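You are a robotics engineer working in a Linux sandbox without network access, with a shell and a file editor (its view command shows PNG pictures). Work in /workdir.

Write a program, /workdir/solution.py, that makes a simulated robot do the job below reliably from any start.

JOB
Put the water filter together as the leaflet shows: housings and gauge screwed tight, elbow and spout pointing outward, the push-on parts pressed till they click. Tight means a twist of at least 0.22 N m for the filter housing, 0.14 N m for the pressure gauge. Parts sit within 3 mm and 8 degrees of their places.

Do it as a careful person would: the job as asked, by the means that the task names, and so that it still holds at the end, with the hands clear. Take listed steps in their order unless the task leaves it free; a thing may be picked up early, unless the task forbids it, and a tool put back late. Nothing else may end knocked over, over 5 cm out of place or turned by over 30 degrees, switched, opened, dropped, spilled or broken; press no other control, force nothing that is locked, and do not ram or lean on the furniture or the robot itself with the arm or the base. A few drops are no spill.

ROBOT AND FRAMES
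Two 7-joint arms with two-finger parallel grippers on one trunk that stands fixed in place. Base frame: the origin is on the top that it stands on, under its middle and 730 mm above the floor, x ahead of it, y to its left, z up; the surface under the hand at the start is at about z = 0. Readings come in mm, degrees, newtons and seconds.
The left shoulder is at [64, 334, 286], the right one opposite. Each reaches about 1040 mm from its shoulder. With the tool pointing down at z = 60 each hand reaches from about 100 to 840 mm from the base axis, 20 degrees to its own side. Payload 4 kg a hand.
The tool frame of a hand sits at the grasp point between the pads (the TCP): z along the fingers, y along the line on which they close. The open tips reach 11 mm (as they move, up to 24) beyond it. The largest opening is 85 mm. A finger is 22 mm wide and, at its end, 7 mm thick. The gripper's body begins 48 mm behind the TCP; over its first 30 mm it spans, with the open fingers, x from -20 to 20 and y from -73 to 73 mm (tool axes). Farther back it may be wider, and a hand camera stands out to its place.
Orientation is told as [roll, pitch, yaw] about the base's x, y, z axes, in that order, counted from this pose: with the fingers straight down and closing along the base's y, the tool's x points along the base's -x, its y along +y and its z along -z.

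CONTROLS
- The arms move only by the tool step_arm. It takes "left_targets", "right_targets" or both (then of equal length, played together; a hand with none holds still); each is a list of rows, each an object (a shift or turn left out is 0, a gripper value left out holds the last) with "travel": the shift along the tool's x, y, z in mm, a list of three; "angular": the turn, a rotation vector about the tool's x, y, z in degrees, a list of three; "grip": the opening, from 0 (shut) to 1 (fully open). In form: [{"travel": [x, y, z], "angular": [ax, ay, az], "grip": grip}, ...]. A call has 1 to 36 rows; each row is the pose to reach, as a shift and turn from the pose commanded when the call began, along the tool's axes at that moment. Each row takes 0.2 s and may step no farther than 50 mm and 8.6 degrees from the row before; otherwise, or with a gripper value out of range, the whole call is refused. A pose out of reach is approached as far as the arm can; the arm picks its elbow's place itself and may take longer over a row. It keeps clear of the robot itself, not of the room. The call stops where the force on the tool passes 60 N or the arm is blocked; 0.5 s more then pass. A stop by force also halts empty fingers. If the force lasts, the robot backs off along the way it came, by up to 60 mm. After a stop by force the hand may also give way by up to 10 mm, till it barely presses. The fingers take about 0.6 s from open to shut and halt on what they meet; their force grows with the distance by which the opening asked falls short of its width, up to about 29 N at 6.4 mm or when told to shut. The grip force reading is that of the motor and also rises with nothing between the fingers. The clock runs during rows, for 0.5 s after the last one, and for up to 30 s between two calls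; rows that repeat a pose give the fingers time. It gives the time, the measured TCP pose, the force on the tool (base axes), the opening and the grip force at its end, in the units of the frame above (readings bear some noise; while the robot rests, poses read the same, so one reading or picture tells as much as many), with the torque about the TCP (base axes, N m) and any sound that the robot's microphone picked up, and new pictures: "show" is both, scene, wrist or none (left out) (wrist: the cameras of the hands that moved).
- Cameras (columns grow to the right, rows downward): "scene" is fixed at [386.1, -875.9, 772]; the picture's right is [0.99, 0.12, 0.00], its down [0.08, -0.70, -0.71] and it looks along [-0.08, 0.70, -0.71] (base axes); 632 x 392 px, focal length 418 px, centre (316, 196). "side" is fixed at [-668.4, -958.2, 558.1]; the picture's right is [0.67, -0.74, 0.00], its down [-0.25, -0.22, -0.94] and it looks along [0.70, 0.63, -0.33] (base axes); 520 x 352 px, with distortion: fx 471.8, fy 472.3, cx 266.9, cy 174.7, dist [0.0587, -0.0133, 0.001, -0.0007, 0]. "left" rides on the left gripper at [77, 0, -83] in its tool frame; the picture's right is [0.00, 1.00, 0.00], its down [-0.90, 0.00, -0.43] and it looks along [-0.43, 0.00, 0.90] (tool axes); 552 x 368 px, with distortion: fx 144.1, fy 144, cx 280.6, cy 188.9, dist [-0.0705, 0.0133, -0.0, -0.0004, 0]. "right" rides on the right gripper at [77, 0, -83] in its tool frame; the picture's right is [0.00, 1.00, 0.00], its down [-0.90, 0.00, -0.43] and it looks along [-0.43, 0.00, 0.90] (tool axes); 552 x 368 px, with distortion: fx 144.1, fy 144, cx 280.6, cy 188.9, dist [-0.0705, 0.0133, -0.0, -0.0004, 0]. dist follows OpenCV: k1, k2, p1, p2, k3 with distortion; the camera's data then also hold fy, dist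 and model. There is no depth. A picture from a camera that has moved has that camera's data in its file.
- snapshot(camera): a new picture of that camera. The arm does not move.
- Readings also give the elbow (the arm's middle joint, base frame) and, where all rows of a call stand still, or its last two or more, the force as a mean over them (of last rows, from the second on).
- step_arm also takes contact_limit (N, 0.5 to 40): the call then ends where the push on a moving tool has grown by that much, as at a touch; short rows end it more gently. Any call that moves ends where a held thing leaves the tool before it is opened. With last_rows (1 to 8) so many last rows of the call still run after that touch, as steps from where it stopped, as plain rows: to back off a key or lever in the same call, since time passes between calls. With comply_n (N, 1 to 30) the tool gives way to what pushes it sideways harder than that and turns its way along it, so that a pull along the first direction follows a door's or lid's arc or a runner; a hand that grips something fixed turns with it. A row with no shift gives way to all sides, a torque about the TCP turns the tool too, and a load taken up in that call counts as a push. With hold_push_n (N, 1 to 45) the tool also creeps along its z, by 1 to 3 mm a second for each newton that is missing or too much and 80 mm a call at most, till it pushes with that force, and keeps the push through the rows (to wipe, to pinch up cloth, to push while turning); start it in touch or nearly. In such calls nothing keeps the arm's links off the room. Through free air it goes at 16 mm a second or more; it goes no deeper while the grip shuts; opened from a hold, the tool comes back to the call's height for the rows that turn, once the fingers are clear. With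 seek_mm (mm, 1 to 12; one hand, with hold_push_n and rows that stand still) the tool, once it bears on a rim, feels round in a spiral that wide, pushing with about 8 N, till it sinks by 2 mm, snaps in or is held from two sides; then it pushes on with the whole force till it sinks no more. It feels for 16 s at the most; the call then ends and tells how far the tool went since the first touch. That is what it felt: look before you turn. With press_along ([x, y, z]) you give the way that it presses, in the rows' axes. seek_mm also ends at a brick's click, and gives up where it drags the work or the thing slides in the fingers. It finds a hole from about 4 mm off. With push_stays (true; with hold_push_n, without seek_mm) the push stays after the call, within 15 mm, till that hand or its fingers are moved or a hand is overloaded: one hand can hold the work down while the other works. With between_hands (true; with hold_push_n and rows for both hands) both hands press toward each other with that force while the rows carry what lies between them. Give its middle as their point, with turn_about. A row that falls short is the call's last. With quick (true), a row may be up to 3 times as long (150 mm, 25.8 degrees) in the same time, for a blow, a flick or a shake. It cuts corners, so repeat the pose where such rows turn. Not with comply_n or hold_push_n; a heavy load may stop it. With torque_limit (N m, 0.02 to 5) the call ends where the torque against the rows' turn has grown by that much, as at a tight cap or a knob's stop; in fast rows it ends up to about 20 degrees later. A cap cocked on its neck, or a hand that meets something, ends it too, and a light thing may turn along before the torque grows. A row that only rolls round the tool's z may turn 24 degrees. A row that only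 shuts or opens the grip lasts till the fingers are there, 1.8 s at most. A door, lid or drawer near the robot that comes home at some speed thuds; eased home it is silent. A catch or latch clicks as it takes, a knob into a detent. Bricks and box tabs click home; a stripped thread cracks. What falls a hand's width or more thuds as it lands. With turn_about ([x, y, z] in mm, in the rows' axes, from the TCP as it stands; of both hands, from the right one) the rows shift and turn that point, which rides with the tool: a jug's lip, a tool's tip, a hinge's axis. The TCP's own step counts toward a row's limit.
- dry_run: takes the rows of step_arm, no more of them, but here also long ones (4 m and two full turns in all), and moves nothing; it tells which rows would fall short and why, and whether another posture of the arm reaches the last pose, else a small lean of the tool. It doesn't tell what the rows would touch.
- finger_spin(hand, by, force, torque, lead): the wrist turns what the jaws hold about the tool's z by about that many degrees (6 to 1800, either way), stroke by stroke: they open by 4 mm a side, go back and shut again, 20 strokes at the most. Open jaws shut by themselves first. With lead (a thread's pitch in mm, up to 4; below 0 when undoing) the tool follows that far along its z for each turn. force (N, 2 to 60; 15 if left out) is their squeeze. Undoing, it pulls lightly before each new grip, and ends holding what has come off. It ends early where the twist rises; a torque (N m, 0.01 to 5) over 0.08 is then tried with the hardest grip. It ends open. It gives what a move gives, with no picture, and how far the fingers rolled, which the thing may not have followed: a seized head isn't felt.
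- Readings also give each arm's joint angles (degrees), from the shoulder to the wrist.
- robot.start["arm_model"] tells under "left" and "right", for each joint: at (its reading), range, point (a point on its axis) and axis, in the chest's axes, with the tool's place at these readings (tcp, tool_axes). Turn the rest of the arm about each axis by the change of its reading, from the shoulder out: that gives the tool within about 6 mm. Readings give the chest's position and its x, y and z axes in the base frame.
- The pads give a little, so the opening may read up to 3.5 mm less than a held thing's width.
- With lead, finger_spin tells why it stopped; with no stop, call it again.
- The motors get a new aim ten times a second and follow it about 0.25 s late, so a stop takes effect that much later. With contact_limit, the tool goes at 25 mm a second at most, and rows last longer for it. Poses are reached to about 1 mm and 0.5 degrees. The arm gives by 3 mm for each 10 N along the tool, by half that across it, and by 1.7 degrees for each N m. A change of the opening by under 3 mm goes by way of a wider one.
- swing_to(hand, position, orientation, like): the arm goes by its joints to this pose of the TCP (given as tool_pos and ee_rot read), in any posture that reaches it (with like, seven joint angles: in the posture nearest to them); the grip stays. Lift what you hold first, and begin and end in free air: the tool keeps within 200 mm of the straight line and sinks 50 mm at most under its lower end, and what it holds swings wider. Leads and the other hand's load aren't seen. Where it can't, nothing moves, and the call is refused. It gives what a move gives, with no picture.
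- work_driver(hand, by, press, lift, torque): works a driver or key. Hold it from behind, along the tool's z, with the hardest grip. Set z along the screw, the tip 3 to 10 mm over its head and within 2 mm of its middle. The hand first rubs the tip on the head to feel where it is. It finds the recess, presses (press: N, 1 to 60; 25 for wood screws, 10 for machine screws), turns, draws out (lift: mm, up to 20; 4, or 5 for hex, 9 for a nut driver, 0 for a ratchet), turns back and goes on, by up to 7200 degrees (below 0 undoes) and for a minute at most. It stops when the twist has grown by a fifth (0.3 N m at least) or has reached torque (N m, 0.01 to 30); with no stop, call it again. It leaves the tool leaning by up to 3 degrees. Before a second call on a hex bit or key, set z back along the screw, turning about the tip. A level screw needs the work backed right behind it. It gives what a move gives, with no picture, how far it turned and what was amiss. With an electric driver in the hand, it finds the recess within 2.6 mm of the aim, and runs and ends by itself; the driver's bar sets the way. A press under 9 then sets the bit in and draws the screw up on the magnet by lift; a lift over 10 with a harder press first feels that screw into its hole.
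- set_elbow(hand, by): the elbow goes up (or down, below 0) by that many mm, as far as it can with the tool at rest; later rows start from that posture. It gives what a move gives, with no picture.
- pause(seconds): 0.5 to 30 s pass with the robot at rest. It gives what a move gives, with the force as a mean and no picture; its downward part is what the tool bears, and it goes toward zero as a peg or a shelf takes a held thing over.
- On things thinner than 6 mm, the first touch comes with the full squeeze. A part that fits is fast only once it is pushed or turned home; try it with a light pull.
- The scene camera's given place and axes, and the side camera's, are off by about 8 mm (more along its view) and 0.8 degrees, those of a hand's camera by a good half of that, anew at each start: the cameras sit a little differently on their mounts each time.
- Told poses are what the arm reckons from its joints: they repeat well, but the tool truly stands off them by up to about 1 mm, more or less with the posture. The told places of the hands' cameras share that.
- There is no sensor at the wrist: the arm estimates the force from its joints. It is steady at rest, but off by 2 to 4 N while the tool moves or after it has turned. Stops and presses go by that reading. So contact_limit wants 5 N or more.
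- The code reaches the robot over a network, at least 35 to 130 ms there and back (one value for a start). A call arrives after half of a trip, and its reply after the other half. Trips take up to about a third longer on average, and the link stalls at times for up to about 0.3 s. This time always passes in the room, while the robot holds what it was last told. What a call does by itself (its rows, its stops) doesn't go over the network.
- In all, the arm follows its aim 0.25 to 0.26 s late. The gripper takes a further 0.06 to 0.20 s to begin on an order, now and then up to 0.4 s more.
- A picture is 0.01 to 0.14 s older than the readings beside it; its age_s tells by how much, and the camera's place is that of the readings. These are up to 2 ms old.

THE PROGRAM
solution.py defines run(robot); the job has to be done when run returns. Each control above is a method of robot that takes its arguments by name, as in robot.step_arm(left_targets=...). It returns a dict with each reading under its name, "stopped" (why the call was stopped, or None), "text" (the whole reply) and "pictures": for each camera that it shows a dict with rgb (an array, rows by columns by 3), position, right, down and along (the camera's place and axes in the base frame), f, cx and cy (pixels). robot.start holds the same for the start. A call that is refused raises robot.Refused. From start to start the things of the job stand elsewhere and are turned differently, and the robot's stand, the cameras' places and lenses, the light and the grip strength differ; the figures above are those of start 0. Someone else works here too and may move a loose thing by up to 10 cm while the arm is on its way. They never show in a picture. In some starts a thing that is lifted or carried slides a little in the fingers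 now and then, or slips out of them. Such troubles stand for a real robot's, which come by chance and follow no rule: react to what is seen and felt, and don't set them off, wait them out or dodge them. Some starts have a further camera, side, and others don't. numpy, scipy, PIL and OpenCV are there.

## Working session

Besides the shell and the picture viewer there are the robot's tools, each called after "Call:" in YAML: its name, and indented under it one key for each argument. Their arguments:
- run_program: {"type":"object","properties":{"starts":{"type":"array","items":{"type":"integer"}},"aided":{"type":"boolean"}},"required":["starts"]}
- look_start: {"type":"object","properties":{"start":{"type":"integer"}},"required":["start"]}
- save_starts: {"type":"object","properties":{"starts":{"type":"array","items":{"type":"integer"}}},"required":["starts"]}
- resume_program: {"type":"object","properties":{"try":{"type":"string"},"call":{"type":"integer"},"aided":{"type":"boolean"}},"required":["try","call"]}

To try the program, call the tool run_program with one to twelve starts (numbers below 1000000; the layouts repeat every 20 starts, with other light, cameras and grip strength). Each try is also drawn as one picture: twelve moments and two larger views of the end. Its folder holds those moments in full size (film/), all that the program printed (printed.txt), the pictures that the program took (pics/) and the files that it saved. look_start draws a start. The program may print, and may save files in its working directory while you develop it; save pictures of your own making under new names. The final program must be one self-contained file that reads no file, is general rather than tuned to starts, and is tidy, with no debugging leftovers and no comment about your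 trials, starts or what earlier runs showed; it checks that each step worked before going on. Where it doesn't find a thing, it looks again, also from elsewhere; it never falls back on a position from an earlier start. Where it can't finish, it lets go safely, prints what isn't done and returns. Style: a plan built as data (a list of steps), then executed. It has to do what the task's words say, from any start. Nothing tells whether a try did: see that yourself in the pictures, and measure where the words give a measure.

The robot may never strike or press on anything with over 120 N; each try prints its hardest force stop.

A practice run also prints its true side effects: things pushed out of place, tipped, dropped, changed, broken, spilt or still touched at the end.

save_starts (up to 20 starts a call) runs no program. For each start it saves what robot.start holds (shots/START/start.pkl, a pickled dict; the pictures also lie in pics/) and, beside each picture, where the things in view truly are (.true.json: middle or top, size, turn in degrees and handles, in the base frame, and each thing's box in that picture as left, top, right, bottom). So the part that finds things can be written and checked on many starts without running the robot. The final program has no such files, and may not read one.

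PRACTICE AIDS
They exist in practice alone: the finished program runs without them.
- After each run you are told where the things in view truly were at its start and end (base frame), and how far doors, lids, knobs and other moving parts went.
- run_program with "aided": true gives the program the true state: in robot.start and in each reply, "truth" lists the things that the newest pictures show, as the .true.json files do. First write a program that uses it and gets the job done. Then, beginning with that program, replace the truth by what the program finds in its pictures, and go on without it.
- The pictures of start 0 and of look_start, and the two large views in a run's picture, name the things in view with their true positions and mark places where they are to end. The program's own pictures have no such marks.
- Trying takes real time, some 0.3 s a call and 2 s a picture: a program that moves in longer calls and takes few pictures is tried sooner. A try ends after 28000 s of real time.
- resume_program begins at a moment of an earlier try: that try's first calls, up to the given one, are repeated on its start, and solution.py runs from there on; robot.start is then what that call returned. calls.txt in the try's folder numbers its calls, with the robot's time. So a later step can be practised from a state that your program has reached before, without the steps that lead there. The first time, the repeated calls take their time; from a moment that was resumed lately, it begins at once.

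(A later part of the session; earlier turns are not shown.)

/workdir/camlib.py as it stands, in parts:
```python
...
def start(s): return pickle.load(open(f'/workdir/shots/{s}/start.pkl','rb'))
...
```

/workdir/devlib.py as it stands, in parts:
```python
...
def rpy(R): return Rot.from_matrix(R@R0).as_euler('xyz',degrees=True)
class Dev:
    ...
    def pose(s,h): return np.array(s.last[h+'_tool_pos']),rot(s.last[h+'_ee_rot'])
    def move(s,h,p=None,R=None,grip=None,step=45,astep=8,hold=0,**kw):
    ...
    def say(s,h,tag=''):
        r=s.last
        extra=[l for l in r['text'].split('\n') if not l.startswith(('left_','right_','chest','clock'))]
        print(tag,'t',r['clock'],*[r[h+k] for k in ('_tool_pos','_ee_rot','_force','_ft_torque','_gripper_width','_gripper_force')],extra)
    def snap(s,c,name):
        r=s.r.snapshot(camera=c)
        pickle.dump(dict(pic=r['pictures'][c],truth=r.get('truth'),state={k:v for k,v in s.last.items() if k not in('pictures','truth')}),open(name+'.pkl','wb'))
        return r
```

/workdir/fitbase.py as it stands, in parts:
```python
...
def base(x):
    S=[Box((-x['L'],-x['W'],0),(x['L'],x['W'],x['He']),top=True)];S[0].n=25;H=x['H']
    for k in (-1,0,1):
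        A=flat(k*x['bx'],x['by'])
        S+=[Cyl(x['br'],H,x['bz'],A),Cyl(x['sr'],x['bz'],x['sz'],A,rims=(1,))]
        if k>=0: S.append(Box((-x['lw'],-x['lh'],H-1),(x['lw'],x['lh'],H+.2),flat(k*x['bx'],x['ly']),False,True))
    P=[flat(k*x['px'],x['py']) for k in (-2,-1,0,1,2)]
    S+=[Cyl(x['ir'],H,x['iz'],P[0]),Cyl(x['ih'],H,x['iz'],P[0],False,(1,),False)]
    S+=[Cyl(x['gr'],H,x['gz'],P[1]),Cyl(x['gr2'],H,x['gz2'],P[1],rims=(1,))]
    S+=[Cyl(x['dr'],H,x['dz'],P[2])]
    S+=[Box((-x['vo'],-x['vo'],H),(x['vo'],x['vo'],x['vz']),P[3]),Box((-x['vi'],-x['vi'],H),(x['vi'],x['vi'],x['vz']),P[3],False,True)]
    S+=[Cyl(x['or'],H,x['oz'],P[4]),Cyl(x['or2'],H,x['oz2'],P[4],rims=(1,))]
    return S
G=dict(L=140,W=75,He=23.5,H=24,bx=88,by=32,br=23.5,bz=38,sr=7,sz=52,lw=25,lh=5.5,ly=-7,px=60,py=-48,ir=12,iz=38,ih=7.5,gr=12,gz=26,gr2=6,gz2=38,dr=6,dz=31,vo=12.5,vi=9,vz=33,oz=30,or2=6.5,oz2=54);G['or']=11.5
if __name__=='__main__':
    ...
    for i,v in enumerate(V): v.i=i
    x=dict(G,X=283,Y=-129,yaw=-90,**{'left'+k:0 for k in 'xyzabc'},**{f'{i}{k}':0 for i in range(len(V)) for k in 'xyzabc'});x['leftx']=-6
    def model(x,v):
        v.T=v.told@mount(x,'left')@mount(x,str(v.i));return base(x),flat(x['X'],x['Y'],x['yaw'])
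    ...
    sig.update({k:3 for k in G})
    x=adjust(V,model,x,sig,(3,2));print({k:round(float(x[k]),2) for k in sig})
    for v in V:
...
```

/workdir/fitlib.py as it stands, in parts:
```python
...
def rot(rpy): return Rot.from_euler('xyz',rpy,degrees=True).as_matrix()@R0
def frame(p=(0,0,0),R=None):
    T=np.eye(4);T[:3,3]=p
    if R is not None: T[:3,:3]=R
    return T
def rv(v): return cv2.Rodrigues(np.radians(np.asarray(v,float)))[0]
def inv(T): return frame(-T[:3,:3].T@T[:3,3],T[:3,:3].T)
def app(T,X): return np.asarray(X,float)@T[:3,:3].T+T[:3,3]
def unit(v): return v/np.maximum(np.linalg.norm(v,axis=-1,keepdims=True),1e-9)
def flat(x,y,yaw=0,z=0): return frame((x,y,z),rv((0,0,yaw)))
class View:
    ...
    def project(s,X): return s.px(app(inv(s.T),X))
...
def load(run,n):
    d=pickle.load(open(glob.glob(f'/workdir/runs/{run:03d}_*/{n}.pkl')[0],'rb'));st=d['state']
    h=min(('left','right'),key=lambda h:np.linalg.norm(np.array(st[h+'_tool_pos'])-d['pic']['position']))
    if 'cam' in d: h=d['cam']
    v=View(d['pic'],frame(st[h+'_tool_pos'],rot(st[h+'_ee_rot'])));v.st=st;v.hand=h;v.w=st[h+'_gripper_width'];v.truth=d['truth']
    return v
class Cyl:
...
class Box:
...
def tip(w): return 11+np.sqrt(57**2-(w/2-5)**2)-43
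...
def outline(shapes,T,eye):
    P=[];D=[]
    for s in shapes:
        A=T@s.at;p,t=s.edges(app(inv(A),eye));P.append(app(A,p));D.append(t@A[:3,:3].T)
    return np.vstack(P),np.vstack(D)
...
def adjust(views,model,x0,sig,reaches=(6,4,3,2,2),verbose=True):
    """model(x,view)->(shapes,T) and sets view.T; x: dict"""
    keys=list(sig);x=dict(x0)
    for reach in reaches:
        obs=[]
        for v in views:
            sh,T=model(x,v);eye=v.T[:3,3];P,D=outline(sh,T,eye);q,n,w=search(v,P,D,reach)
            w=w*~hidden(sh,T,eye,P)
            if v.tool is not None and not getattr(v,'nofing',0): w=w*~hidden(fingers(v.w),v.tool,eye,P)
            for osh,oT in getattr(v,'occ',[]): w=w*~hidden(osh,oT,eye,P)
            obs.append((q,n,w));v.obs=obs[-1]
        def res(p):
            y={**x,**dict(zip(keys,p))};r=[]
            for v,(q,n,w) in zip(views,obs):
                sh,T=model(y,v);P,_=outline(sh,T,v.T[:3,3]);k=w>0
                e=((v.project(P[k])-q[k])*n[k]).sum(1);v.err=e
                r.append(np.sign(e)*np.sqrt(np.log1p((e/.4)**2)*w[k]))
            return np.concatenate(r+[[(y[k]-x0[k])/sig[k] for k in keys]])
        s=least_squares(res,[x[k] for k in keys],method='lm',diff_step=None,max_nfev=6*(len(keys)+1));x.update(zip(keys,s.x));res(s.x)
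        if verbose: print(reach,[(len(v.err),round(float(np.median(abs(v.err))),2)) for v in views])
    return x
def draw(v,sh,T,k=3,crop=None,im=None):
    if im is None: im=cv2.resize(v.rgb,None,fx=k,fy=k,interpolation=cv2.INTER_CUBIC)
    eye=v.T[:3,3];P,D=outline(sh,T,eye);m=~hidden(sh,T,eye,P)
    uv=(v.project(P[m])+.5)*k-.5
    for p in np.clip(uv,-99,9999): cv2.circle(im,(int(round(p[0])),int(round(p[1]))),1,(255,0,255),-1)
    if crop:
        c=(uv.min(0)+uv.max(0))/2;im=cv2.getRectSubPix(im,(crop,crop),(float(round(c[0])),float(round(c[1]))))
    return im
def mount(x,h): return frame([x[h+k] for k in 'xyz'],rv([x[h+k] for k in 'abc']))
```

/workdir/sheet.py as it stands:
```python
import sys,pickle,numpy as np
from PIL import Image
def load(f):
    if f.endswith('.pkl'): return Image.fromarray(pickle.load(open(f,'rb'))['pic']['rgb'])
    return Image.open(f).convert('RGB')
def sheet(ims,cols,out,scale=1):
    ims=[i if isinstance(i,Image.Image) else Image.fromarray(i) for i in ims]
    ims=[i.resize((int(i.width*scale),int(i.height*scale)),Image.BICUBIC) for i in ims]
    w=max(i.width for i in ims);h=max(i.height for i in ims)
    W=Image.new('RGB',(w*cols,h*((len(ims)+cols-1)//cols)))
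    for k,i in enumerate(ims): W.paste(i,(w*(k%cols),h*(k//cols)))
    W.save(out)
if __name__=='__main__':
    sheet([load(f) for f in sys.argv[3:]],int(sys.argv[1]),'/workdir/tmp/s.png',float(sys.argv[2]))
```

View /workdir/tmp/s.png

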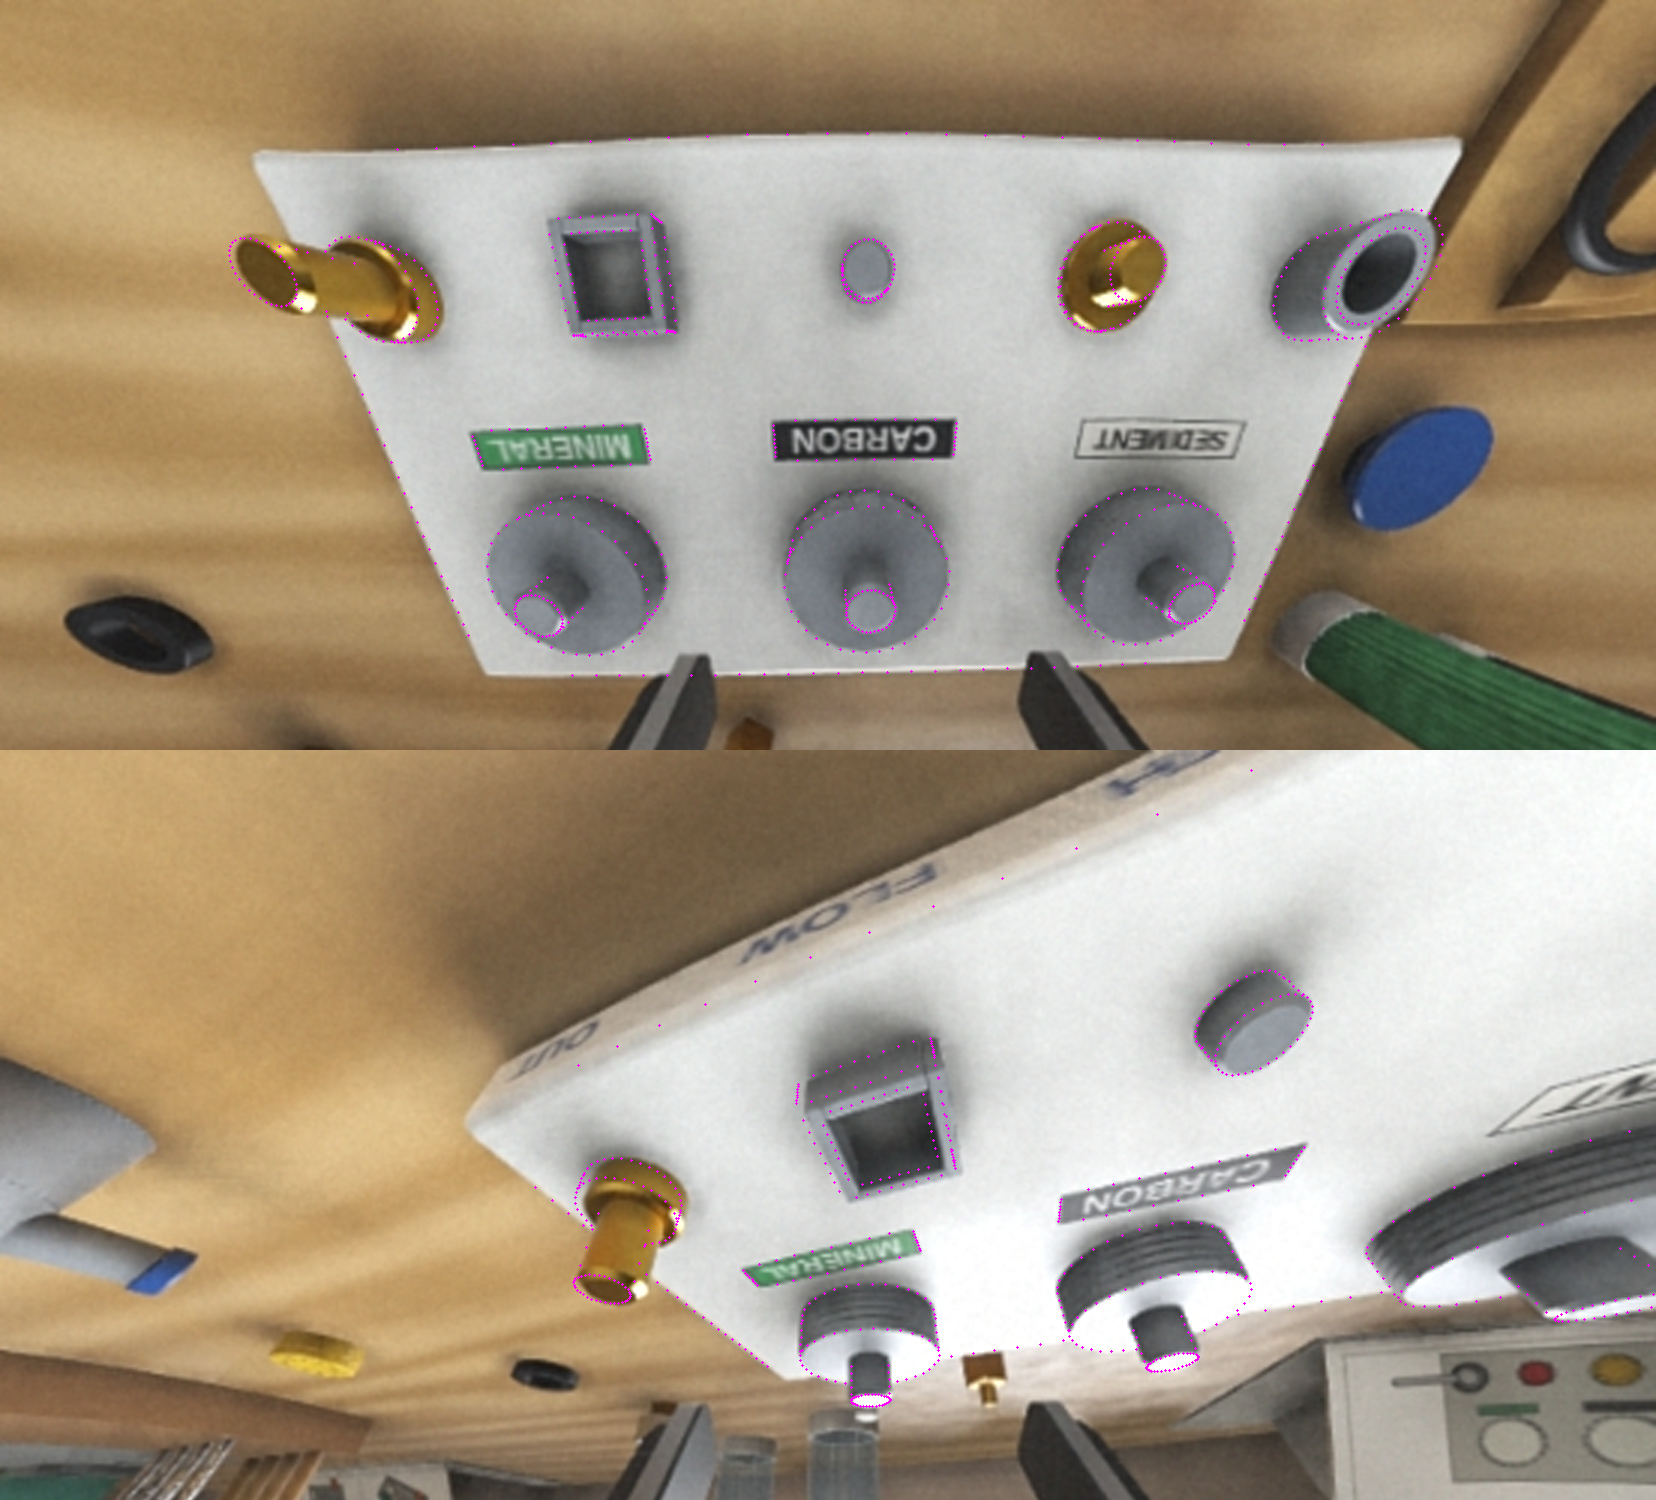

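```bash
cd /workdir && python3 - <<'E'
import re
s=open('fitlib.py').read()
a=s.index("        def res(p):");b=s.index("        if verbose")
s=s[:a]+'''        def res(y):
            r=[]
            for v,(q,n,w) in zip(views,obs):
                sh,T=model(y,v);P,_=outline(sh,T,v.T[:3,3]);k=w>0
                v.err=((v.project(P[k])-q[k])*n[k]).sum(1);r.append(v.err)
            return np.concatenate(r)
        r0=res(x);J=np.array([(res({**x,k:x[k]+.02})-r0)/.02 for k in keys]).T
        w0=np.concatenate([w[w>0] for q,n,w in obs]);pr=np.array([sig[k]**-2. for k in keys]);dx=np.array([x[k]-x0[k] for k in keys]);st=0*dx
        for it in range(12):
            c=max(.4,reach*.7**it/2);w=w0/(c*c+(r0+J@st)**2)
            st=-np.linalg.solve(J.T@(J*w[:,None])+np.diag(pr),J.T@(w*r0)+pr*dx)
        x.update({k:x[k]+d for k,d in zip(keys,st)});res(x)
'''+s[b:]
open('fitlib.py','w').write(s)
s=open('fitbase.py').read()
s=s.replace("flat(k*x['px'],x['py']) for k in (-2,-1,0,1,2)","flat(x[f'p{k}'],x['py']) for k in range(5)").replace("px=60,py=-48","p0=-118,p1=-60,p2=0,p3=60,p4=118,py=-46.5").replace("He=23.5,H=24,bx=88,by=32,br=23.5,bz=38,sr=7,sz=52","He=25,H=25.5,bx=85.5,by=30.5,br=23,bz=41,sr=6.2,sz=55")
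s=s.replace("x['leftx']=-6","x['leftx']=-7.4;x['lefty']=-3;x['X']=285").replace("(8,5,3)","(4,3,2)").replace("sig,(3,2))","sig,(3,2,2,1.5))")
open('fitbase.py','w').write(s)
E
time python3 fitbase.py | tail -16
cat > kin.py <<'E'
import numpy as np
from scipy.spatial.transform import Rotation as Rot
class Arm:
    def __init__(s,start,h):
        m=start['arm_model'][h];C=np.array(start['chest axes']).T;o=np.array(start['chest position'])
        s.at=np.array(m['at']);s.lo,s.hi=np.array(m['range']).T;s.pt=np.array(m['point']+[m['tcp']])@C.T+o;s.ax=np.array(m['axis'])@C.T;s.ax/=np.linalg.norm(s.ax,axis=1)[:,None];s.R=C@np.array(m['tool_axes']).T
    def fk(s,q):
        R=np.eye(3);P=[s.pt[0]];A=[]
        for i in range(7):
            A.append(R@s.ax[i]);R=R@Rot.from_rotvec(s.ax[i]*(q[i]-s.at[i]),degrees=True).as_matrix();P.append(P[-1]+R@(s.pt[i+1]-s.pt[i]))
        return np.array(P),np.array(A),R@s.R
    def ik(s,q,p,R,w=np.ones(7),n=30):
        q=np.array(q,float)
        for i in range(n):
            P,A,Rq=s.fk(q);e=np.r_[(p-P[-1])/300,Rot.from_matrix(R@Rq.T).as_rotvec()]
            if np.linalg.norm(e)<1e-5: break
            J=np.c_[np.cross(A,P[-1]-P[:7])/300,A].T*w
            d=w*(J.T@np.linalg.solve(J@J.T+1e-4*np.eye(6),e));q+=np.degrees(d*min(1,.4/np.abs(d).max()))
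        return q,np.linalg.norm(e)
    def up(s,p,R,j3=0):
        W=p-R[:,2]*309-s.pt[0];az=np.degrees(np.arctan2(W[1],W[0]));yaw=np.degrees(np.arctan2(R[1,0],R[0,0]));g=np.sign(s.ax[0,2])
        q,e=s.ik([g*az,25,j3,95,0,60,g*((yaw-az+180)%360-180)],p,R,np.array([1,1,0,1,1,1,1]),60);q=(q+180)%360-180
        return q,e
E
python3 - <<'E'
from kin import *; from devlib import *; from camlib import start
d=start(0);A={h:Arm(d,h) for h in('left','right')}
for h in A: print(np.round(A[h].fk(np.zeros(7))[0],1).tolist(),np.round(A[h].fk(np.zeros(7))[1],2).tolist())
last={h:(np.array(d[h+'_tool_pos']),rot(d[h+'_ee_rot']),d[h+'_joint angles']) for h in A}
for l in list(open('runs/003_start0/printed.txt'))[:22]:
    h,p,r,q,e=eval(l);p0,R0_,q0=last[h];p=np.array(p);R=rot(r);qq=q0
    v=Rot.from_matrix(R0_.T@R).as_rotvec()
    for t in np.linspace(0,1,15)[1:]: qq,_=A[h].ik(qq,p0+t*(p-p0),R0_@Rot.from_rotvec(v*t).as_matrix())
    print(h,np.round(A[h].fk(q)[0][-1]-p,1),np.round(qq-q))
    last[h]=(p,R,q)
E
```

```text
{'X': 285.31, 'Y': -128.12, 'yaw': -89.88, 'leftx': -7.36, 'lefty': -2.69, 'leftz': 0.75, 'lefta': -0.44, 'leftb': 0.29, 'leftc': 0.38, 'L': 139.03, 'W': 74.21, 'He': 24.98, 'H': 25.8, 'bx': 85.1, 'by': 30.28, 'br': 23.02, 'bz': 40.92, 'sr': 6.01, 'sz': 54.93, 'lw': 24.91, 'lh': 5.39, 'ly': -7.06, 'p0': -116.06, 'p1': -60.15, 'p2': -0.02, 'p3': 57.92, 'p4': 115.92, 'py': -46.11, 'ir': 11.19, 'iz': 39.82, 'ih': 7.46, 'gr': 11.97, 'gz': 26.2, 'gr2': 6.3, 'gz2': 38.45, 'dr': 5.95, 'dz': 32.74, 'vo': 11.37, 'vi': 8.6, 'vz': 34.75, 'oz': 32.98, 'or2': 5.76, 'oz2': 53.42, 'or': 10.36}
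0 [0.03, -0.24, 0.23, 0.0, 0.08, 0.05]
1 [0.65, 0.18, 0.2, 0.11, -0.18, -0.05]
2 [0.36, -0.12, -0.0, -0.03, -0.03, 0.03]
3 [0.16, -0.08, -0.05, -0.0, -0.03, 0.02]
4 [0.3, -0.18, 0.38, -0.06, 0.0, 0.0]
5 [-0.54, -0.0, 0.16, 0.09, 0.25, 0.17]
6 [-0.38, 0.72, 0.04, 0.36, 0.19, -0.09]
7 [-0.8, 0.22, -0.6, 0.04, 0.13, -0.06]
8 [-0.64, 0.62, -0.04, 0.18, 0.16, -0.12]
9 [-0.27, 0.24, 0.0, 0.05, 0.1, -0.07]
10 [-0.06, 0.06, -0.11, 0.03, -0.03, -0.09]
11 [0.37, 0.12, -0.06, -0.06, -0.12, -0.04]
12 [0.12, 0.33, 0.56, -0.04, 0.03, -0.04]
2 [(887, 0.26), (799, 0.24), (930, 0.3), (868, 0.22), (819, 0.29), (787, 0.29), (847, 0.26), (898, 0.23), (759, 0.2), (622, 0.2), (475, 0.21), (885, 0.24), (863, 0.28)]
{'X': 285.36, 'Y': -128.13, 'yaw': -89.88, 'leftx': -7.39, 'lefty': -2.64, 'leftz': 0.72, 'lefta': -0.43, 'leftb': 0.3, 'leftc': 0.39, 'L': 138.94, 'W': 74.2, 'He': 25.05, 'H': 25.86, 'bx': 85.08, 'by': 30.23, 'br': 23.03, 'bz': 40.97, 'sr': 6.01, 'sz': 55.0, 'lw': 24.91, 'lh': 5.4, 'ly': -7.11, 'p0': -116.06, 'p1': -60.15, 'p2': -0.01, 'p3': 57.93, 'p4': 115.95, 'py': -46.17, 'ir': 11.16, 'iz': 39.9, 'ih': 7.49, 'gr': 11.97, 'gz': 26.08, 'gr2': 6.29, 'gz2': 38.37, 'dr': 5.98, 'dz': 32.76, 'vo': 11.4, 'vi': 8.61, 'vz': 34.75, 'oz': 33.11, 'or2': 5.1, 'oz2': 52.88, 'or': 10.38}
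[[59.9, 329.9, 157.5], [59.9, 335.3, 285.8], [59.9, 341.6, 496.2], [59.9, 335.3, 706.6], [59.9, 328.9, 915.0], [59.9, 328.7, 1020.9], [59.9, 328.5, 1188.4], [59.9, 328.5, 1330.4]] [[0.0, 0.0, -1.0], [-0.0, 1.0, 0.0], [0.0, 0.0, 1.0], [-0.0, 1.0, 0.0], [0.0, -0.0, 1.0], [-0.0, 1.0, 0.0], [0.0, -0.0, 1.0]]
[[60.1, -330.1, 157.5], [60.1, -335.4, 285.8], [60.1, -341.8, 496.3], [60.2, -335.4, 706.6], [60.1, -329.0, 915.0], [60.2, -328.9, 1020.8], [60.2, -328.7, 1188.2], [60.2, -328.7, 1330.3]] [[0.0, 0.0, 1.0], [-0.0, 1.0, 0.0], [0.0, -0.0, -1.0], [-0.0, 1.0, -0.0], [-0.0, -0.0, -1.0], [-0.0, 1.0, -0.0], [-0.0, -0.0, -1.0]]
right [ 0.2  0.4 -0.3] [ 0.  0.  1.  0. -0.  0.  0.]
left [-0.  -0.2  0.5] [-0.  0. -0.  0.  0. -0.  0.]
left [-0.3 -0.3  0.5] [ 1.  0.  1.  0. -1.  0.  1.]
left [-0.1  0.6 -0.1] [-0.  0. -0.  0.  0. -0. -0.]
left [-0.1 -0.1  0. ] [ 0. -0.  1. -0. -1.  0.  1.]
left [ 0.4 -0.5  0.3] [-1.  0. -1.  0.  1.  0. -1.]
left [ 0.4  0.4 -0.5] [  8.  -5.  17.   0. -16.  -6.  11.]
left [ 0.8 -0.1 -0.1] [  8. -32.  54.   0. -44. -41.  19.]
left [ 0.3 -0.  -0.4] [-0. -2.  2. -0. -2. -2.  0.]
left [ 0.  -0.2 -0.3] [  2.   7. -10.   0.   8.   9.  -3.]
left [-0.2  0.5 -0.1] [-0.  0. -0. -0.  0.  0. -0.]
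left [-0.2  0.3 -0.3] [-0.  0. -0.  0.  0.  0.  0.]
left [ 0.  -0.3  0.4] [ 0. -0.  0.  0. -0. -0. -0.]
left [-0.1  0.5 -0.7] [ 0. -0.  0.  0.  0. -0. -0.]
left [ 0.2 -0.  -0.1] [ 0. -0.  0.  0.  0. -0. -0.]
left [ 0.3  0.1 -0. ] [ 0. -0. -0.  0. -0. -0. -0.]
left [-0.   0.2  0.1] [ 0. -0.  0. -0. -0. -0.  0.]
left [0.6 0.4 0.1] [-0. -0.  0.  0.  0. -0.  0.]
left [-0.4  0.   0. ] [-0.  1. -0.  0.  0.  1. -0.]
left [-0.2  0.2 -0.4] [-0.  1. -1. -0. -0.  1.  0.]
left [ 0.1 -0.2  0.2] [-0. -1.  1.  0. -1. -2.  1.]
left [0.2 0.1 0.4] [-0. -0.  0.  0. -0. -0.  0.]
real	0m16.051s
user	0m16.538s
sys	0m0.180s
```

```bash
cd /workdir && cat > t1.py <<'E'
from fitlib import *
from sheet import sheet
x=pickle.load(open('tmp/basefit.pkl','rb'))
V={n:load(3,n) for n in ['c0','c1','c2','c3','c4','c5','c6','s2','s3','sp0','sp1','sp2','cart1']};V.update({n:load(2,n) for n in ('a0','a1','a2')})
for n,v in V.items():
    v.T=v.told@mount(x,'left'); M=inv(v.tool)@v.told
    if n[0]=='c': print(n,M[:3,3].round(2),Rot.from_matrix(M[:3,:3]).as_rotvec(degrees=True).round(2))
VV=list(V.values())
ims=[]
for name,X,Y,r,z in [('knob',153,-47,14,16),('dial',283,-528,18,11),('collar',352,-431,18,8),('gauge',438,-407,18,28),('spout',84,41,10,140),('valve',415,-174,10,18)]:
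    def model(p,v): return [Cyl(p['r'],0 if name!='gauge' else 12,p['z'])],flat(p['X'],p['Y'])
    p=adjust(VV,model,dict(X=X,Y=Y,r=r,z=z),dict(X=9,Y=9,r=2,z=5),(5,4,3,2,2),False);print(name,{k:round(float(a),1) for k,a in p.items()})
    for n in (('sp0','sp1','sp2','a0') if name=='spout' else ('a2','c0','c6','c4')): ims.append(draw(V[n],*model(p,V[n]),k=3 if name=='spout' else 5,crop=240))
sheet(ims,8,'tmp/s.png')
E
python3 t1.py
```

```text
c0 [ 75.36   0.35 -84.24] [-19.93 -19.97  88.36]
c1 [ 76.2  -1.1 -83.1] [-20.08 -19.99  88.49]
c2 [ 7.55e+01  5.00e-02 -8.32e+01] [-20.02 -19.92  88.39]
c3 [ 74.91   0.34 -83.26] [-19.92 -19.84  88.34]
c4 [ 75.47   0.4  -83.01] [-19.91 -20.04  88.42]
c5 [ 77.03   1.24 -83.24] [-19.92 -19.93  88.34]
c6 [ 77.67   1.36 -83.24] [-19.92 -19.97  88.33]
cart1 [ 75.13   0.15 -82.74] [-19.93 -19.95  88.31]
knob {'X': 155.9, 'Y': -51.1, 'r': 14.1, 'z': 15.4}
dial {'X': 282.0, 'Y': -524.4, 'r': 17.1, 'z': 13.0}
collar {'X': 354.6, 'Y': -431.2, 'r': 17.8, 'z': 7.6}
gauge {'X': 434.8, 'Y': -402.6, 'r': 15.9, 'z': 29.8}
spout {'X': 84.1, 'Y': 37.2, 'r': 10.4, 'z': 136.9}
valve {'X': 412.5, 'Y': -175.6, 'r': 7.7, 'z': 20.1}
```

View /workdir/tmp/s.png

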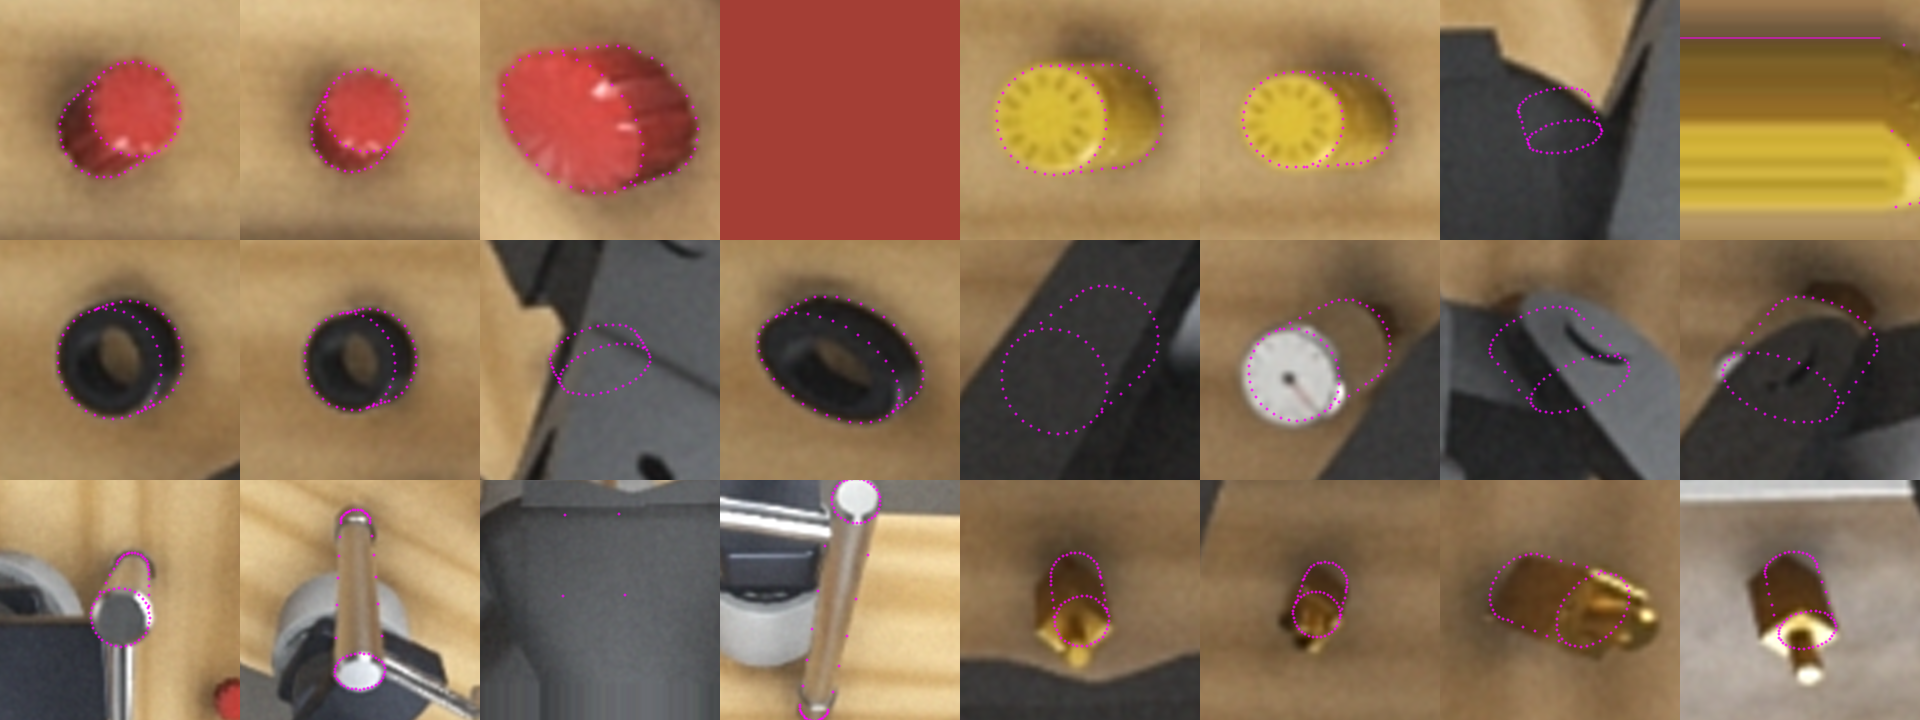

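```bash
cd /workdir && cat > t1.py <<'E'
from fitlib import *
from kin import Arm
from camlib import start
np.set_printoptions(suppress=True,linewidth=200)
A=Arm(start(0),'left')
for n in ['c0','c1','c2','c3','c4','c5','c6','c7','s0','s1','s2','s3','sp0','sp1','sp2','cart1','ring0']:
    v=load(3,n);P,_,R=A.fk(v.st['left_joint angles']);C=np.array([77,0,-83.])
    print(n,'tool-fk',(v.tool[:3,3]-P[-1]).round(1),'cam-fk',(v.told[:3,3]-P[-1]-R@C).round(1),'cam-tool',(v.told[:3,3]-app(v.tool,C)).round(1),'rot tool',Rot.from_matrix(v.tool[:3,:3]@R.T).as_rotvec(degrees=True).round(2),'cam',Rot.from_matrix(R.T@v.told[:3,:3]).as_rotvec(degrees=True).round(2))
for s in range(8):
    d=start(s)
    for h in ('left','right'):
        T=frame(d[h+'_tool_pos'],rot(d[h+'_ee_rot']));p=d['pictures'][h];M=inv(T)@View(p).told
        print(s,h,M[:3,3].round(1),M[:3,2].round(3),p['f'],p['fy'],p['cx'],p['cy'],p['dist'])
E
python3 t1.py
```

```text
c0 tool-fk [ 0.   0.2 -0.5] cam-fk [ 2.   0.6 -0. ] cam-tool [2.  0.4 0.4] rot tool [ 0.03 -0.01 -0.07] cam [-19.98 -19.94  88.42]
c1 tool-fk [ 0.3  0.3 -0.5] cam-fk [ 1.5  0.9 -0.5] cam-tool [1.2 0.6 0.1] rot tool [ 0.03 -0.02  0.  ] cam [-20.1  -20.02  88.48]
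c2 tool-fk [ 0.1 -0.6  0.1] cam-fk [ 1.6 -0.3  0.3] cam-tool [1.5 0.  0.2] rot tool [-0.13 -0.01 -0.05] cam [-19.92 -20.04  88.4 ]
c3 tool-fk [ 0.1  0.1 -0. ] cam-fk [2.2 0.3 0.2] cam-tool [2.1 0.3 0.3] rot tool [ 0.05 -0.03  0.03] cam [-19.99 -19.81  88.32]
c4 tool-fk [-0.4  0.5 -0.3] cam-fk [ 1.2  0.9 -0.2] cam-tool [ 1.5  0.4 -0. ] rot tool [ 0.08  0.03 -0.09] cam [-19.94 -19.98  88.53]
c5 tool-fk [-0.4 -0.4  0.5] cam-fk [ 1.  -0.3  0.6] cam-tool [1.2 0.  0.2] rot tool [-0.07  0.05 -0.12] cam [-19.93 -20.04  88.43]
c6 tool-fk [-0.8  0.1  0.1] cam-fk [0.9 0.1 0.3] cam-tool [1.5 0.1 0.2] rot tool [ 0.01  0.02 -0.08] cam [-19.9 -20.   88.4]
c7 tool-fk [-0.3  0.   0.4] cam-fk [1.5 0.3 0.6] cam-tool [1.8 0.2 0.2] rot tool [0.01 0.   0.01] cam [-19.95 -20.05  88.42]
s0 tool-fk [ 0.2 -0.3  0.3] cam-fk [ 1.5 -0.3  0.3] cam-tool [ 1.3 -0.2  0.1] rot tool [-0.08 -0.   -0.04] cam [-19.98 -19.96  88.38]
s1 tool-fk [-0.   0.3 -0.4] cam-fk [ 1.2  1.2 -0.2] cam-tool [1.2 0.8 0.1] rot tool [ 0.06  0.02 -0.04] cam [-19.84 -19.99  88.51]
s2 tool-fk [ 0.1 -0.5  0.7] cam-fk [ 1.3 -0.   0.6] cam-tool [1.2 0.4 0.2] rot tool [-0.09 -0.09 -0.07] cam [-19.9  -20.13  88.43]
s3 tool-fk [-0.2  0.   0.1] cam-fk [1.6 0.7 0.2] cam-tool [1.8 0.5 0.2] rot tool [-0.03 -0.03 -0.05] cam [-19.89 -20.08  88.43]
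sp0 tool-fk [ 0.1  0.2 -0.4] cam-fk [ 1.9  0.6 -0.3] cam-tool [1.7 0.4 0.2] rot tool [ 0.02  0.   -0.07] cam [-19.96 -20.11  88.46]
sp1 tool-fk [ 0.2 -0.1  0.3] cam-fk [1.6 0.3 0.3] cam-tool [1.5 0.2 0. ] rot tool [-0.08 -0.03  0.05] cam [-20.12 -20.    88.33]
sp2 tool-fk [ 0.3  0.1 -0.4] cam-fk [1.4 0.4 0.2] cam-tool [1.2 0.4 0.5] rot tool [ 0.06 -0.02  0.03] cam [-19.99 -20.    88.44]
cart1 tool-fk [-0.1  0.2 -0.2] cam-fk [ 1.7  0.4 -0.1] cam-tool [1.9 0.1 0.1] rot tool [ 0.04 -0.01 -0.04] cam [-19.95 -19.94  88.36]
ring0 tool-fk [-0.6 -0.4 -0.1] cam-fk [1.3 0.1 0.3] cam-tool [1.8 0.1 0.3] rot tool [-0.1   0.06 -0.12] cam [-19.83 -19.97  88.44]
0 left [ 75.2   0.2 -83.3] [-0.429  0.001  0.903] 144.1 144.0 280.6 188.9 [-0.0705  0.0133 -0.     -0.0004  0.    ]
0 right [ 76.3  -0.3 -82.8] [-0.43  -0.     0.903] 144.1 144.0 280.6 188.9 [-0.0705  0.0133 -0.     -0.0004  0.    ]
1 left [ 78.2  -1.2 -83. ] [-0.43  -0.001  0.903] 144.1 144.0 280.6 188.9 [-0.0705  0.0133 -0.     -0.0004  0.    ]
1 right [ 77.6  -0.1 -82.9] [-0.431 -0.001  0.902] 144.1 144.0 280.6 188.9 [-0.0705  0.0133 -0.     -0.0004  0.    ]
2 left [ 77.   -1.3 -83.3] [-0.431  0.002  0.903] 144.1 144.0 280.6 188.9 [-0.0705  0.0133 -0.     -0.0004  0.    ]
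2 right [ 77.   -0.6 -82.9] [-0.43   0.002  0.903] 144.1 144.0 280.6 188.9 [-0.0705  0.0133 -0.     -0.0004  0.    ]
3 left [ 78.5   0.8 -83.5] [-0.432 -0.001  0.902] 144.1 144.0 280.6 188.9 [-0.0705  0.0133 -0.     -0.0004  0.    ]
3 right [ 78.6   0.4 -82.3] [-0.432 -0.001  0.902] 144.1 144.0 280.6 188.9 [-0.0705  0.0133 -0.     -0.0004  0.    ]
4 left [ 77.8   1.6 -83.1] [-0.431  0.     0.902] 144.1 144.0 280.6 188.9 [-0.0705  0.0133 -0.     -0.0004  0.    ]
4 right [ 76.8   0.6 -82.9] [-0.431  0.001  0.902] 144.1 144.0 280.6 188.9 [-0.0705  0.0133 -0.     -0.0004  0.    ]
5 left [ 77.4  -1.1 -83. ] [-0.431  0.     0.902] 144.1 144.0 280.6 188.9 [-0.0705  0.0133 -0.     -0.0004  0.    ]
5 right [ 77.1  -0.6 -83. ] [-0.431  0.001  0.903] 144.1 144.0 280.6 188.9 [-0.0705  0.0133 -0.     -0.0004  0.    ]
6 left [ 76.8   1.7 -83.2] [-0.431  0.001  0.903] 144.1 144.0 280.6 188.9 [-0.0705  0.0133 -0.     -0.0004  0.    ]
6 right [ 76.2   0.7 -82.8] [-0.43   0.002  0.903] 144.1 144.0 280.6 188.9 [-0.0705  0.0133 -0.     -0.0004  0.    ]
7 left [ 75.3   0.  -83. ] [-0.431  0.     0.902] 144.1 144.0 280.6 188.9 [-0.0705  0.0133 -0.     -0.0004  0.    ]
7 right [ 76.1  -0.4 -82.8] [-0.43   0.     0.903] 144.1 144.0 280.6 188.9 [-0.0705  0.0133 -0.     -0.0004  0.    ]
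```

```bash
cd /workdir && python3 - <<'E'
s=open('fitlib.py').read()
s=s.replace("    return v\nclass Cyl","    v.told=v.T=v.tool@NOM\n    return v\nNOM=frame((77,0,-83),np.array([[0,1,0],[-.9026,0,-.4305],[-.4305,0,.9026]]).T)\nclass Cyl")
open('fitlib.py','w').write(s)
s=open('devlib.py').read()
s=s.replace("dict(pic=r","dict(cam=c,pic=r").replace("s.n=0","s.n=0; s.A={h:Arm(robot.start if 'arm_model' in robot.start else pickle.load(open('/workdir/shots/0/start.pkl','rb')),h) for h in('left','right')}")
s=s.replace("'chest','clock'","'chest','clock','left joints','right joints'")
s+='''    def swing(s,h,p,R,j3=0):
        if np.ndim(R)==1: R=rot(R)
        q,e=s.A[h].up(np.array(p,float),R,j3)
        if e>1e-3 or (q<s.A[h].lo).any() or (q>s.A[h].hi).any(): print('IK?',q.round(),e)
        t=s.last['clock']
        r=s.up(s.r.swing_to(hand=h,position=list(map(float,p)),orientation=rpy(R).tolist(),like=q.tolist()))
        print('swing',round(r['clock']-t,1),(np.array(r[h+'_joint angles'])-q).round(),(np.array(r[h+'_tool_pos'])-p).round(1),r['stopped'])
        return r
    def by(s,h,dz,**k):
        return s.move(h,s.pose(h)[0]+(np.array([0,0,dz]) if np.isscalar(dz) else dz),**k)
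    def grip(s,h,w,**k): return s.move(h,grip=float(np.clip(w/85,0,1)),**k)
'''
open('devlib.py','w').write(s)
E
cat > body.py <<'E'
def run(robot):
    d=Dev(robot);h='right'
    side=np.array([[0,0,1.],[-1,0,0],[0,-1,0]]).T
    d.move('left',[400,150,330],[0,0,90]) if 0 else None
    d.move('left',[400,150,330],[0,0,-90]); d.move('left',[400,120,300],side); d.say('left')
    # name x y yaw width tipz height
    parts=[('gauge',433.3,-402.9,60,36,20,28),('collar',351,-431,60,36,3,8),('dial',280.5,-524.7,60,34,6,13),('screen',434,-252,150,14,15,24),('valve',411.5,-176.5,135,16,12,30),
     ('housing',554,-407,60,56,108,124),('knob',154.4,-51.4,180,28,8,16),('cap',289,63,150,43,9,15),('green',360,73,150,36,75,98),('ring',208,75,180,56,15,21),('spout',82.6,36.9,270,20,118,137)]
    for n,x,y,yaw,w,tz,H in parts:
        z=tz+tip(w)
        d.swing(h,[x,y,z+170],[0,0,yaw]); d.grip(h,w+14); d.move(h,[x,y,z+45],[0,0,yaw]); d.snap(h,n+'_pre')
        d.move(h,[x,y,z],[0,0,yaw],contact_limit=8); d.grip(h,0); d.say(h,n+' closed')
        d.by(h,170); d.snap(h,n+'_held'); d.say(h,n+' up')
        d.swing(h,[400,-150,340+z],[0,0,90])
        zc=340+H/2; dist=max(60,H*.9+20)
        d.move('left',[400,-150+dist-83,zc-77-(0 if H<50 else 25)],side); d.snap('left',n+'_side')
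        d.by('left',[0,230,0])
        R=rv([65,0,0])@rot([0,0,90]); d.move(h,np.array([400,-150,350])-R[:,2]*z,R)
        d.move('left',[400,-150+60-83,350-77-10],side); d.snap('left',n+'_under'); d.say(h,n+' shown')
        d.move('left',[400,160,300],side)
        d.move(h,[400,-150,340+z],[0,0,90])
        d.swing(h,[x,y,z+170],[0,0,yaw]); d.move(h,[x,y,z+10],[0,0,yaw]);d.move(h,[x,y,z],[0,0,yaw],contact_limit=6); d.grip(h,w+14); d.by(h,170)
    d.swing(h,[400,-150,260],[0,0,90]); d.move('left',[400,-40,290],side)
    for i,(yaw,w) in enumerate([(90,85),(90,56),(90,30),(90,0),(180,30),(225,85),(270,85)]):
        d.move(h,[400,-150,260],[0,0,yaw],grip=w/85,hold=4); d.snap('left',f'hand{i}'); d.snap('right',f'self{i}'); d.say(h)
E
cat kin.py fitlib.py devlib.py body.py > solution.py
```

```text
(no output)
```

Call:
run_program:
  starts: [0]
  aided: true

```text
start 0: the program ran to its end; ended at 441 s after 267 calls; force stops 0; side effects: none; picture: runs/004_start0/film.png
truly, at the start (base frame, mm): filter base middle [283.0, -129.0, 28.0], turned -90.0 degrees; sealing ring middle [210.0, 235.0, 19.0], turned 89.0 degrees; white cartridge middle [369.0, 322.0, 49.0], turned 127.0 degrees; centering cap middle [125.0, 163.0, 8.0], turned 114.0 degrees; sealing ring middle [209.0, 155.0, 19.0], turned 89.0 degrees; black cartridge middle [385.0, 141.0, 49.0], turned 9.0 degrees; centering cap middle [294.0, 266.0, 8.0], turned -4.0 degrees; sealing ring middle [208.0, 75.0, 19.0], turned 89.0 degrees; green cartridge middle [360.0, 73.0, 49.0], turned -62.0 degrees; centering cap middle [289.0, 63.0, 8.0], turned 12.0 degrees; inlet screen middle [434.0, -252.0, 12.0], turned 129.0 degrees; spout collar middle [351.0, -431.0, 4.0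], turned 11.0 degrees; filter housing middle [507.0, -293.0, 62.0], turned -7.0 degrees; filter housing middle [554.0, -407.0, 62.0], turned 14.0 degrees; filter housing middle [128.0, -529.0, 62.0], turned -110.0 degrees; inlet elbow middle [183.0, -391.0, 20.0], turned -178.0 degrees
truly, at the end (base frame, mm): filter base middle [283.0, -129.0, 28.0], turned -90.0 degrees; sealing ring middle [210.0, 235.0, 19.0], turned 89.0 degrees; white cartridge middle [369.0, 322.0, 49.0], turned 127.0 degrees; centering cap middle [125.0, 163.0, 8.0], turned 114.0 degrees; sealing ring middle [209.0, 155.0, 19.0], turned 89.0 degrees; black cartridge middle [385.0, 141.0, 49.0], turned 9.0 degrees; centering cap middle [294.0, 266.0, 8.0], turned -4.0 degrees; sealing ring middle [208.0, 76.0, 19.0], turned 89.0 degrees; green cartridge middle [361.0, 72.0, 49.0], turned -63.0 degrees; centering cap middle [289.0, 63.0, 8.0], turned 12.0 degrees; inlet screen middle [433.0, -252.0, 12.0], turned 129.0 degrees; spout collar middle [351.0, -431.0, 4.0], turned 12.0 degrees; filter housing middle [507.0, -293.0, 62.0], turned -7.0 degrees; filter housing middle [553.0, -408.0, 62.0], turned 14.0 degrees; filter housing middle [128.0, -529.0, 62.0], turned -110.0 degrees; inlet elbow middle [183.0, -391.0, 20.0], turned -178.0 degrees
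  0.3] None
cap shown t 288.6 [400.2, -178.3, 363.2] [0.3, -65.1, 89.6] [-1.7, -0.7, 6.0] [-1.27, 0.23, -0.11] 42.9 28.7 []
swing 2.2 [ 0. -0.  0.  0. -0.  0.  0.] [ 0.  -0.1  0.1] None
swing 1.6 [-0. -0. -0. -0.  0.  0. -0.] [ 0.1 -0.3  0.2] None
green closed t 309.2 [360.2, 73.4, 99.3] [0.1, 0.0, 150.4] [-0.9, -2.0, 2.3] [0.35, -0.18, -0.1] 35.2 28.8 []
green up t 310.6 [359.7, 72.9, 269.0] [0.1, -0.1, 150.4] [-1.5, -1.4, -1.1] [0.4, -0.26, -0.24] 35.2 29.1 []
swing 2.6 [ 2. -0.  2.  0. -0. -0.  1.] [ 0.2 -0.6  0.5] None
green shown t 322.2 [399.7, -239.3, 391.4] [0.3, -64.8, 89.9] [-2.8, -2.4, 4.4] [-0.76, -0.15, -0.66] 35.2 28.4 []
swing 2.5 [-0. -0. -0.  0.  0. -0. -0.] [-0.3  0.6 -0.4] None
swing 1.8 [-0.  0. -0.  0.  0. -0.  0.] [-0.4  0.2 -0.3] None
ring closed t 343.6 [207.4, 75.0, 35.0] [-0.2, 0.1, 179.6] [0.1, -1.0, 1.0] [0.11, -0.02, -0.2] 56.3 28.7 []
ring up t 345.0 [207.6, 75.2, 205.8] [-0.3, 0.2, 179.6] [0.0, -1.6, -0.8] [0.13, -0.09, -0.27] 56.3 28.5 []
swing 3.3 [ 1. -0.  1. -0. -0.  0.  0.] [0.6 0.1 0.4] None
ring shown t 357.3 [399.6, -182.1, 365.0] [0.3, -65.1, 89.5] [-2.9, -0.4, 5.6] [-1.0, -0.1, -0.62] 56.3 28.0 []
swing 3.3 [-0. -0. -0.  0.  0. -0. -0.] [-0.4 -0.1 -0.1] None
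swing 4.5 [-3.  0. -4. -0.  1. -0. -1.] [ 0.1 -0.2 -0.2] None
spout closed t 380.8 [82.7, 37.1, 142.7] [-0.3, 0.2, -90.3] [0.9, -0.3, 1.3] [0.27, -0.07, 0.01] 20.8 29.0 []
spout up t 382.2 [82.4, 36.2, 312.6] [-0.3, 0.2, -90.3] [1.0, -0.3, -1.2] [-0.02, 0.13, 0.03] 20.8 29.7 []
swing 6.9 [ 2. -0.  4.  0. -1.  0.  1.] [ 0.1 -0.5  0.4] None
spout shown t 397.7 [400.6, -279.5, 410.7] [-0.4, -64.9, 90.4] [-1.5, -0.9, 2.7] [-0.76, -0.11, -0.27] 20.8 28.3 []
swing 6.9 [-1. -0. -2.  0.  0. -0. -1.] [-0.3 -0.1 -0.4] None
swing 6.8 [ 1.  0.  2. -0. -1.  0.  1.] [ 0.3  0.  -0.2] None
 t 425.6 [400.1, -150.3, 259.8] [-0.3, 0.2, 89.7] [1.1, -0.1, -3.2] [-0.01, 0.09, -0.11] 85.1 0.0 []
 t 427.4 [400.1, -150.2, 260.0] [0.2, 0.3, 90.2] [0.8, 0.5, -2.9] [-0.12, 0.15, -0.19] 56.3 0.1 []
 t 429.2 [399.6, -149.7, 260.0] [-0.1, -0.2, 89.8] [1.5, 0.9, -3.6] [-0.19, 0.04, -0.1] 30.4 0.0 []
 t 431.0 [399.6, -149.7, 259.9] [-0.1, -0.2, 89.8] [1.5, 0.8, -3.7] [-0.2, 0.12, -0.15] 0.0 21.3 []
 t 435.0 [400.1, -150.1, 260.2] [0.1, -0.3, -179.6] [0.2, 0.7, -4.3] [-0.12, -0.1, -0.26] 30.1 0.1 []
 t 437.8 [400.1, -150.5, 260.2] [0.2, 0.2, -135.2] [1.4, 0.3, -3.8] [0.08, 0.1, -0.2] 85.1 0.1 []
 t 440.6 [400.0, -150.1, 260.0] [0.0, 0.1, -89.9] [0.7, -0.2, -2.4] [-0.01, 0.04, -0.02] 85.1 0.0 []
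```

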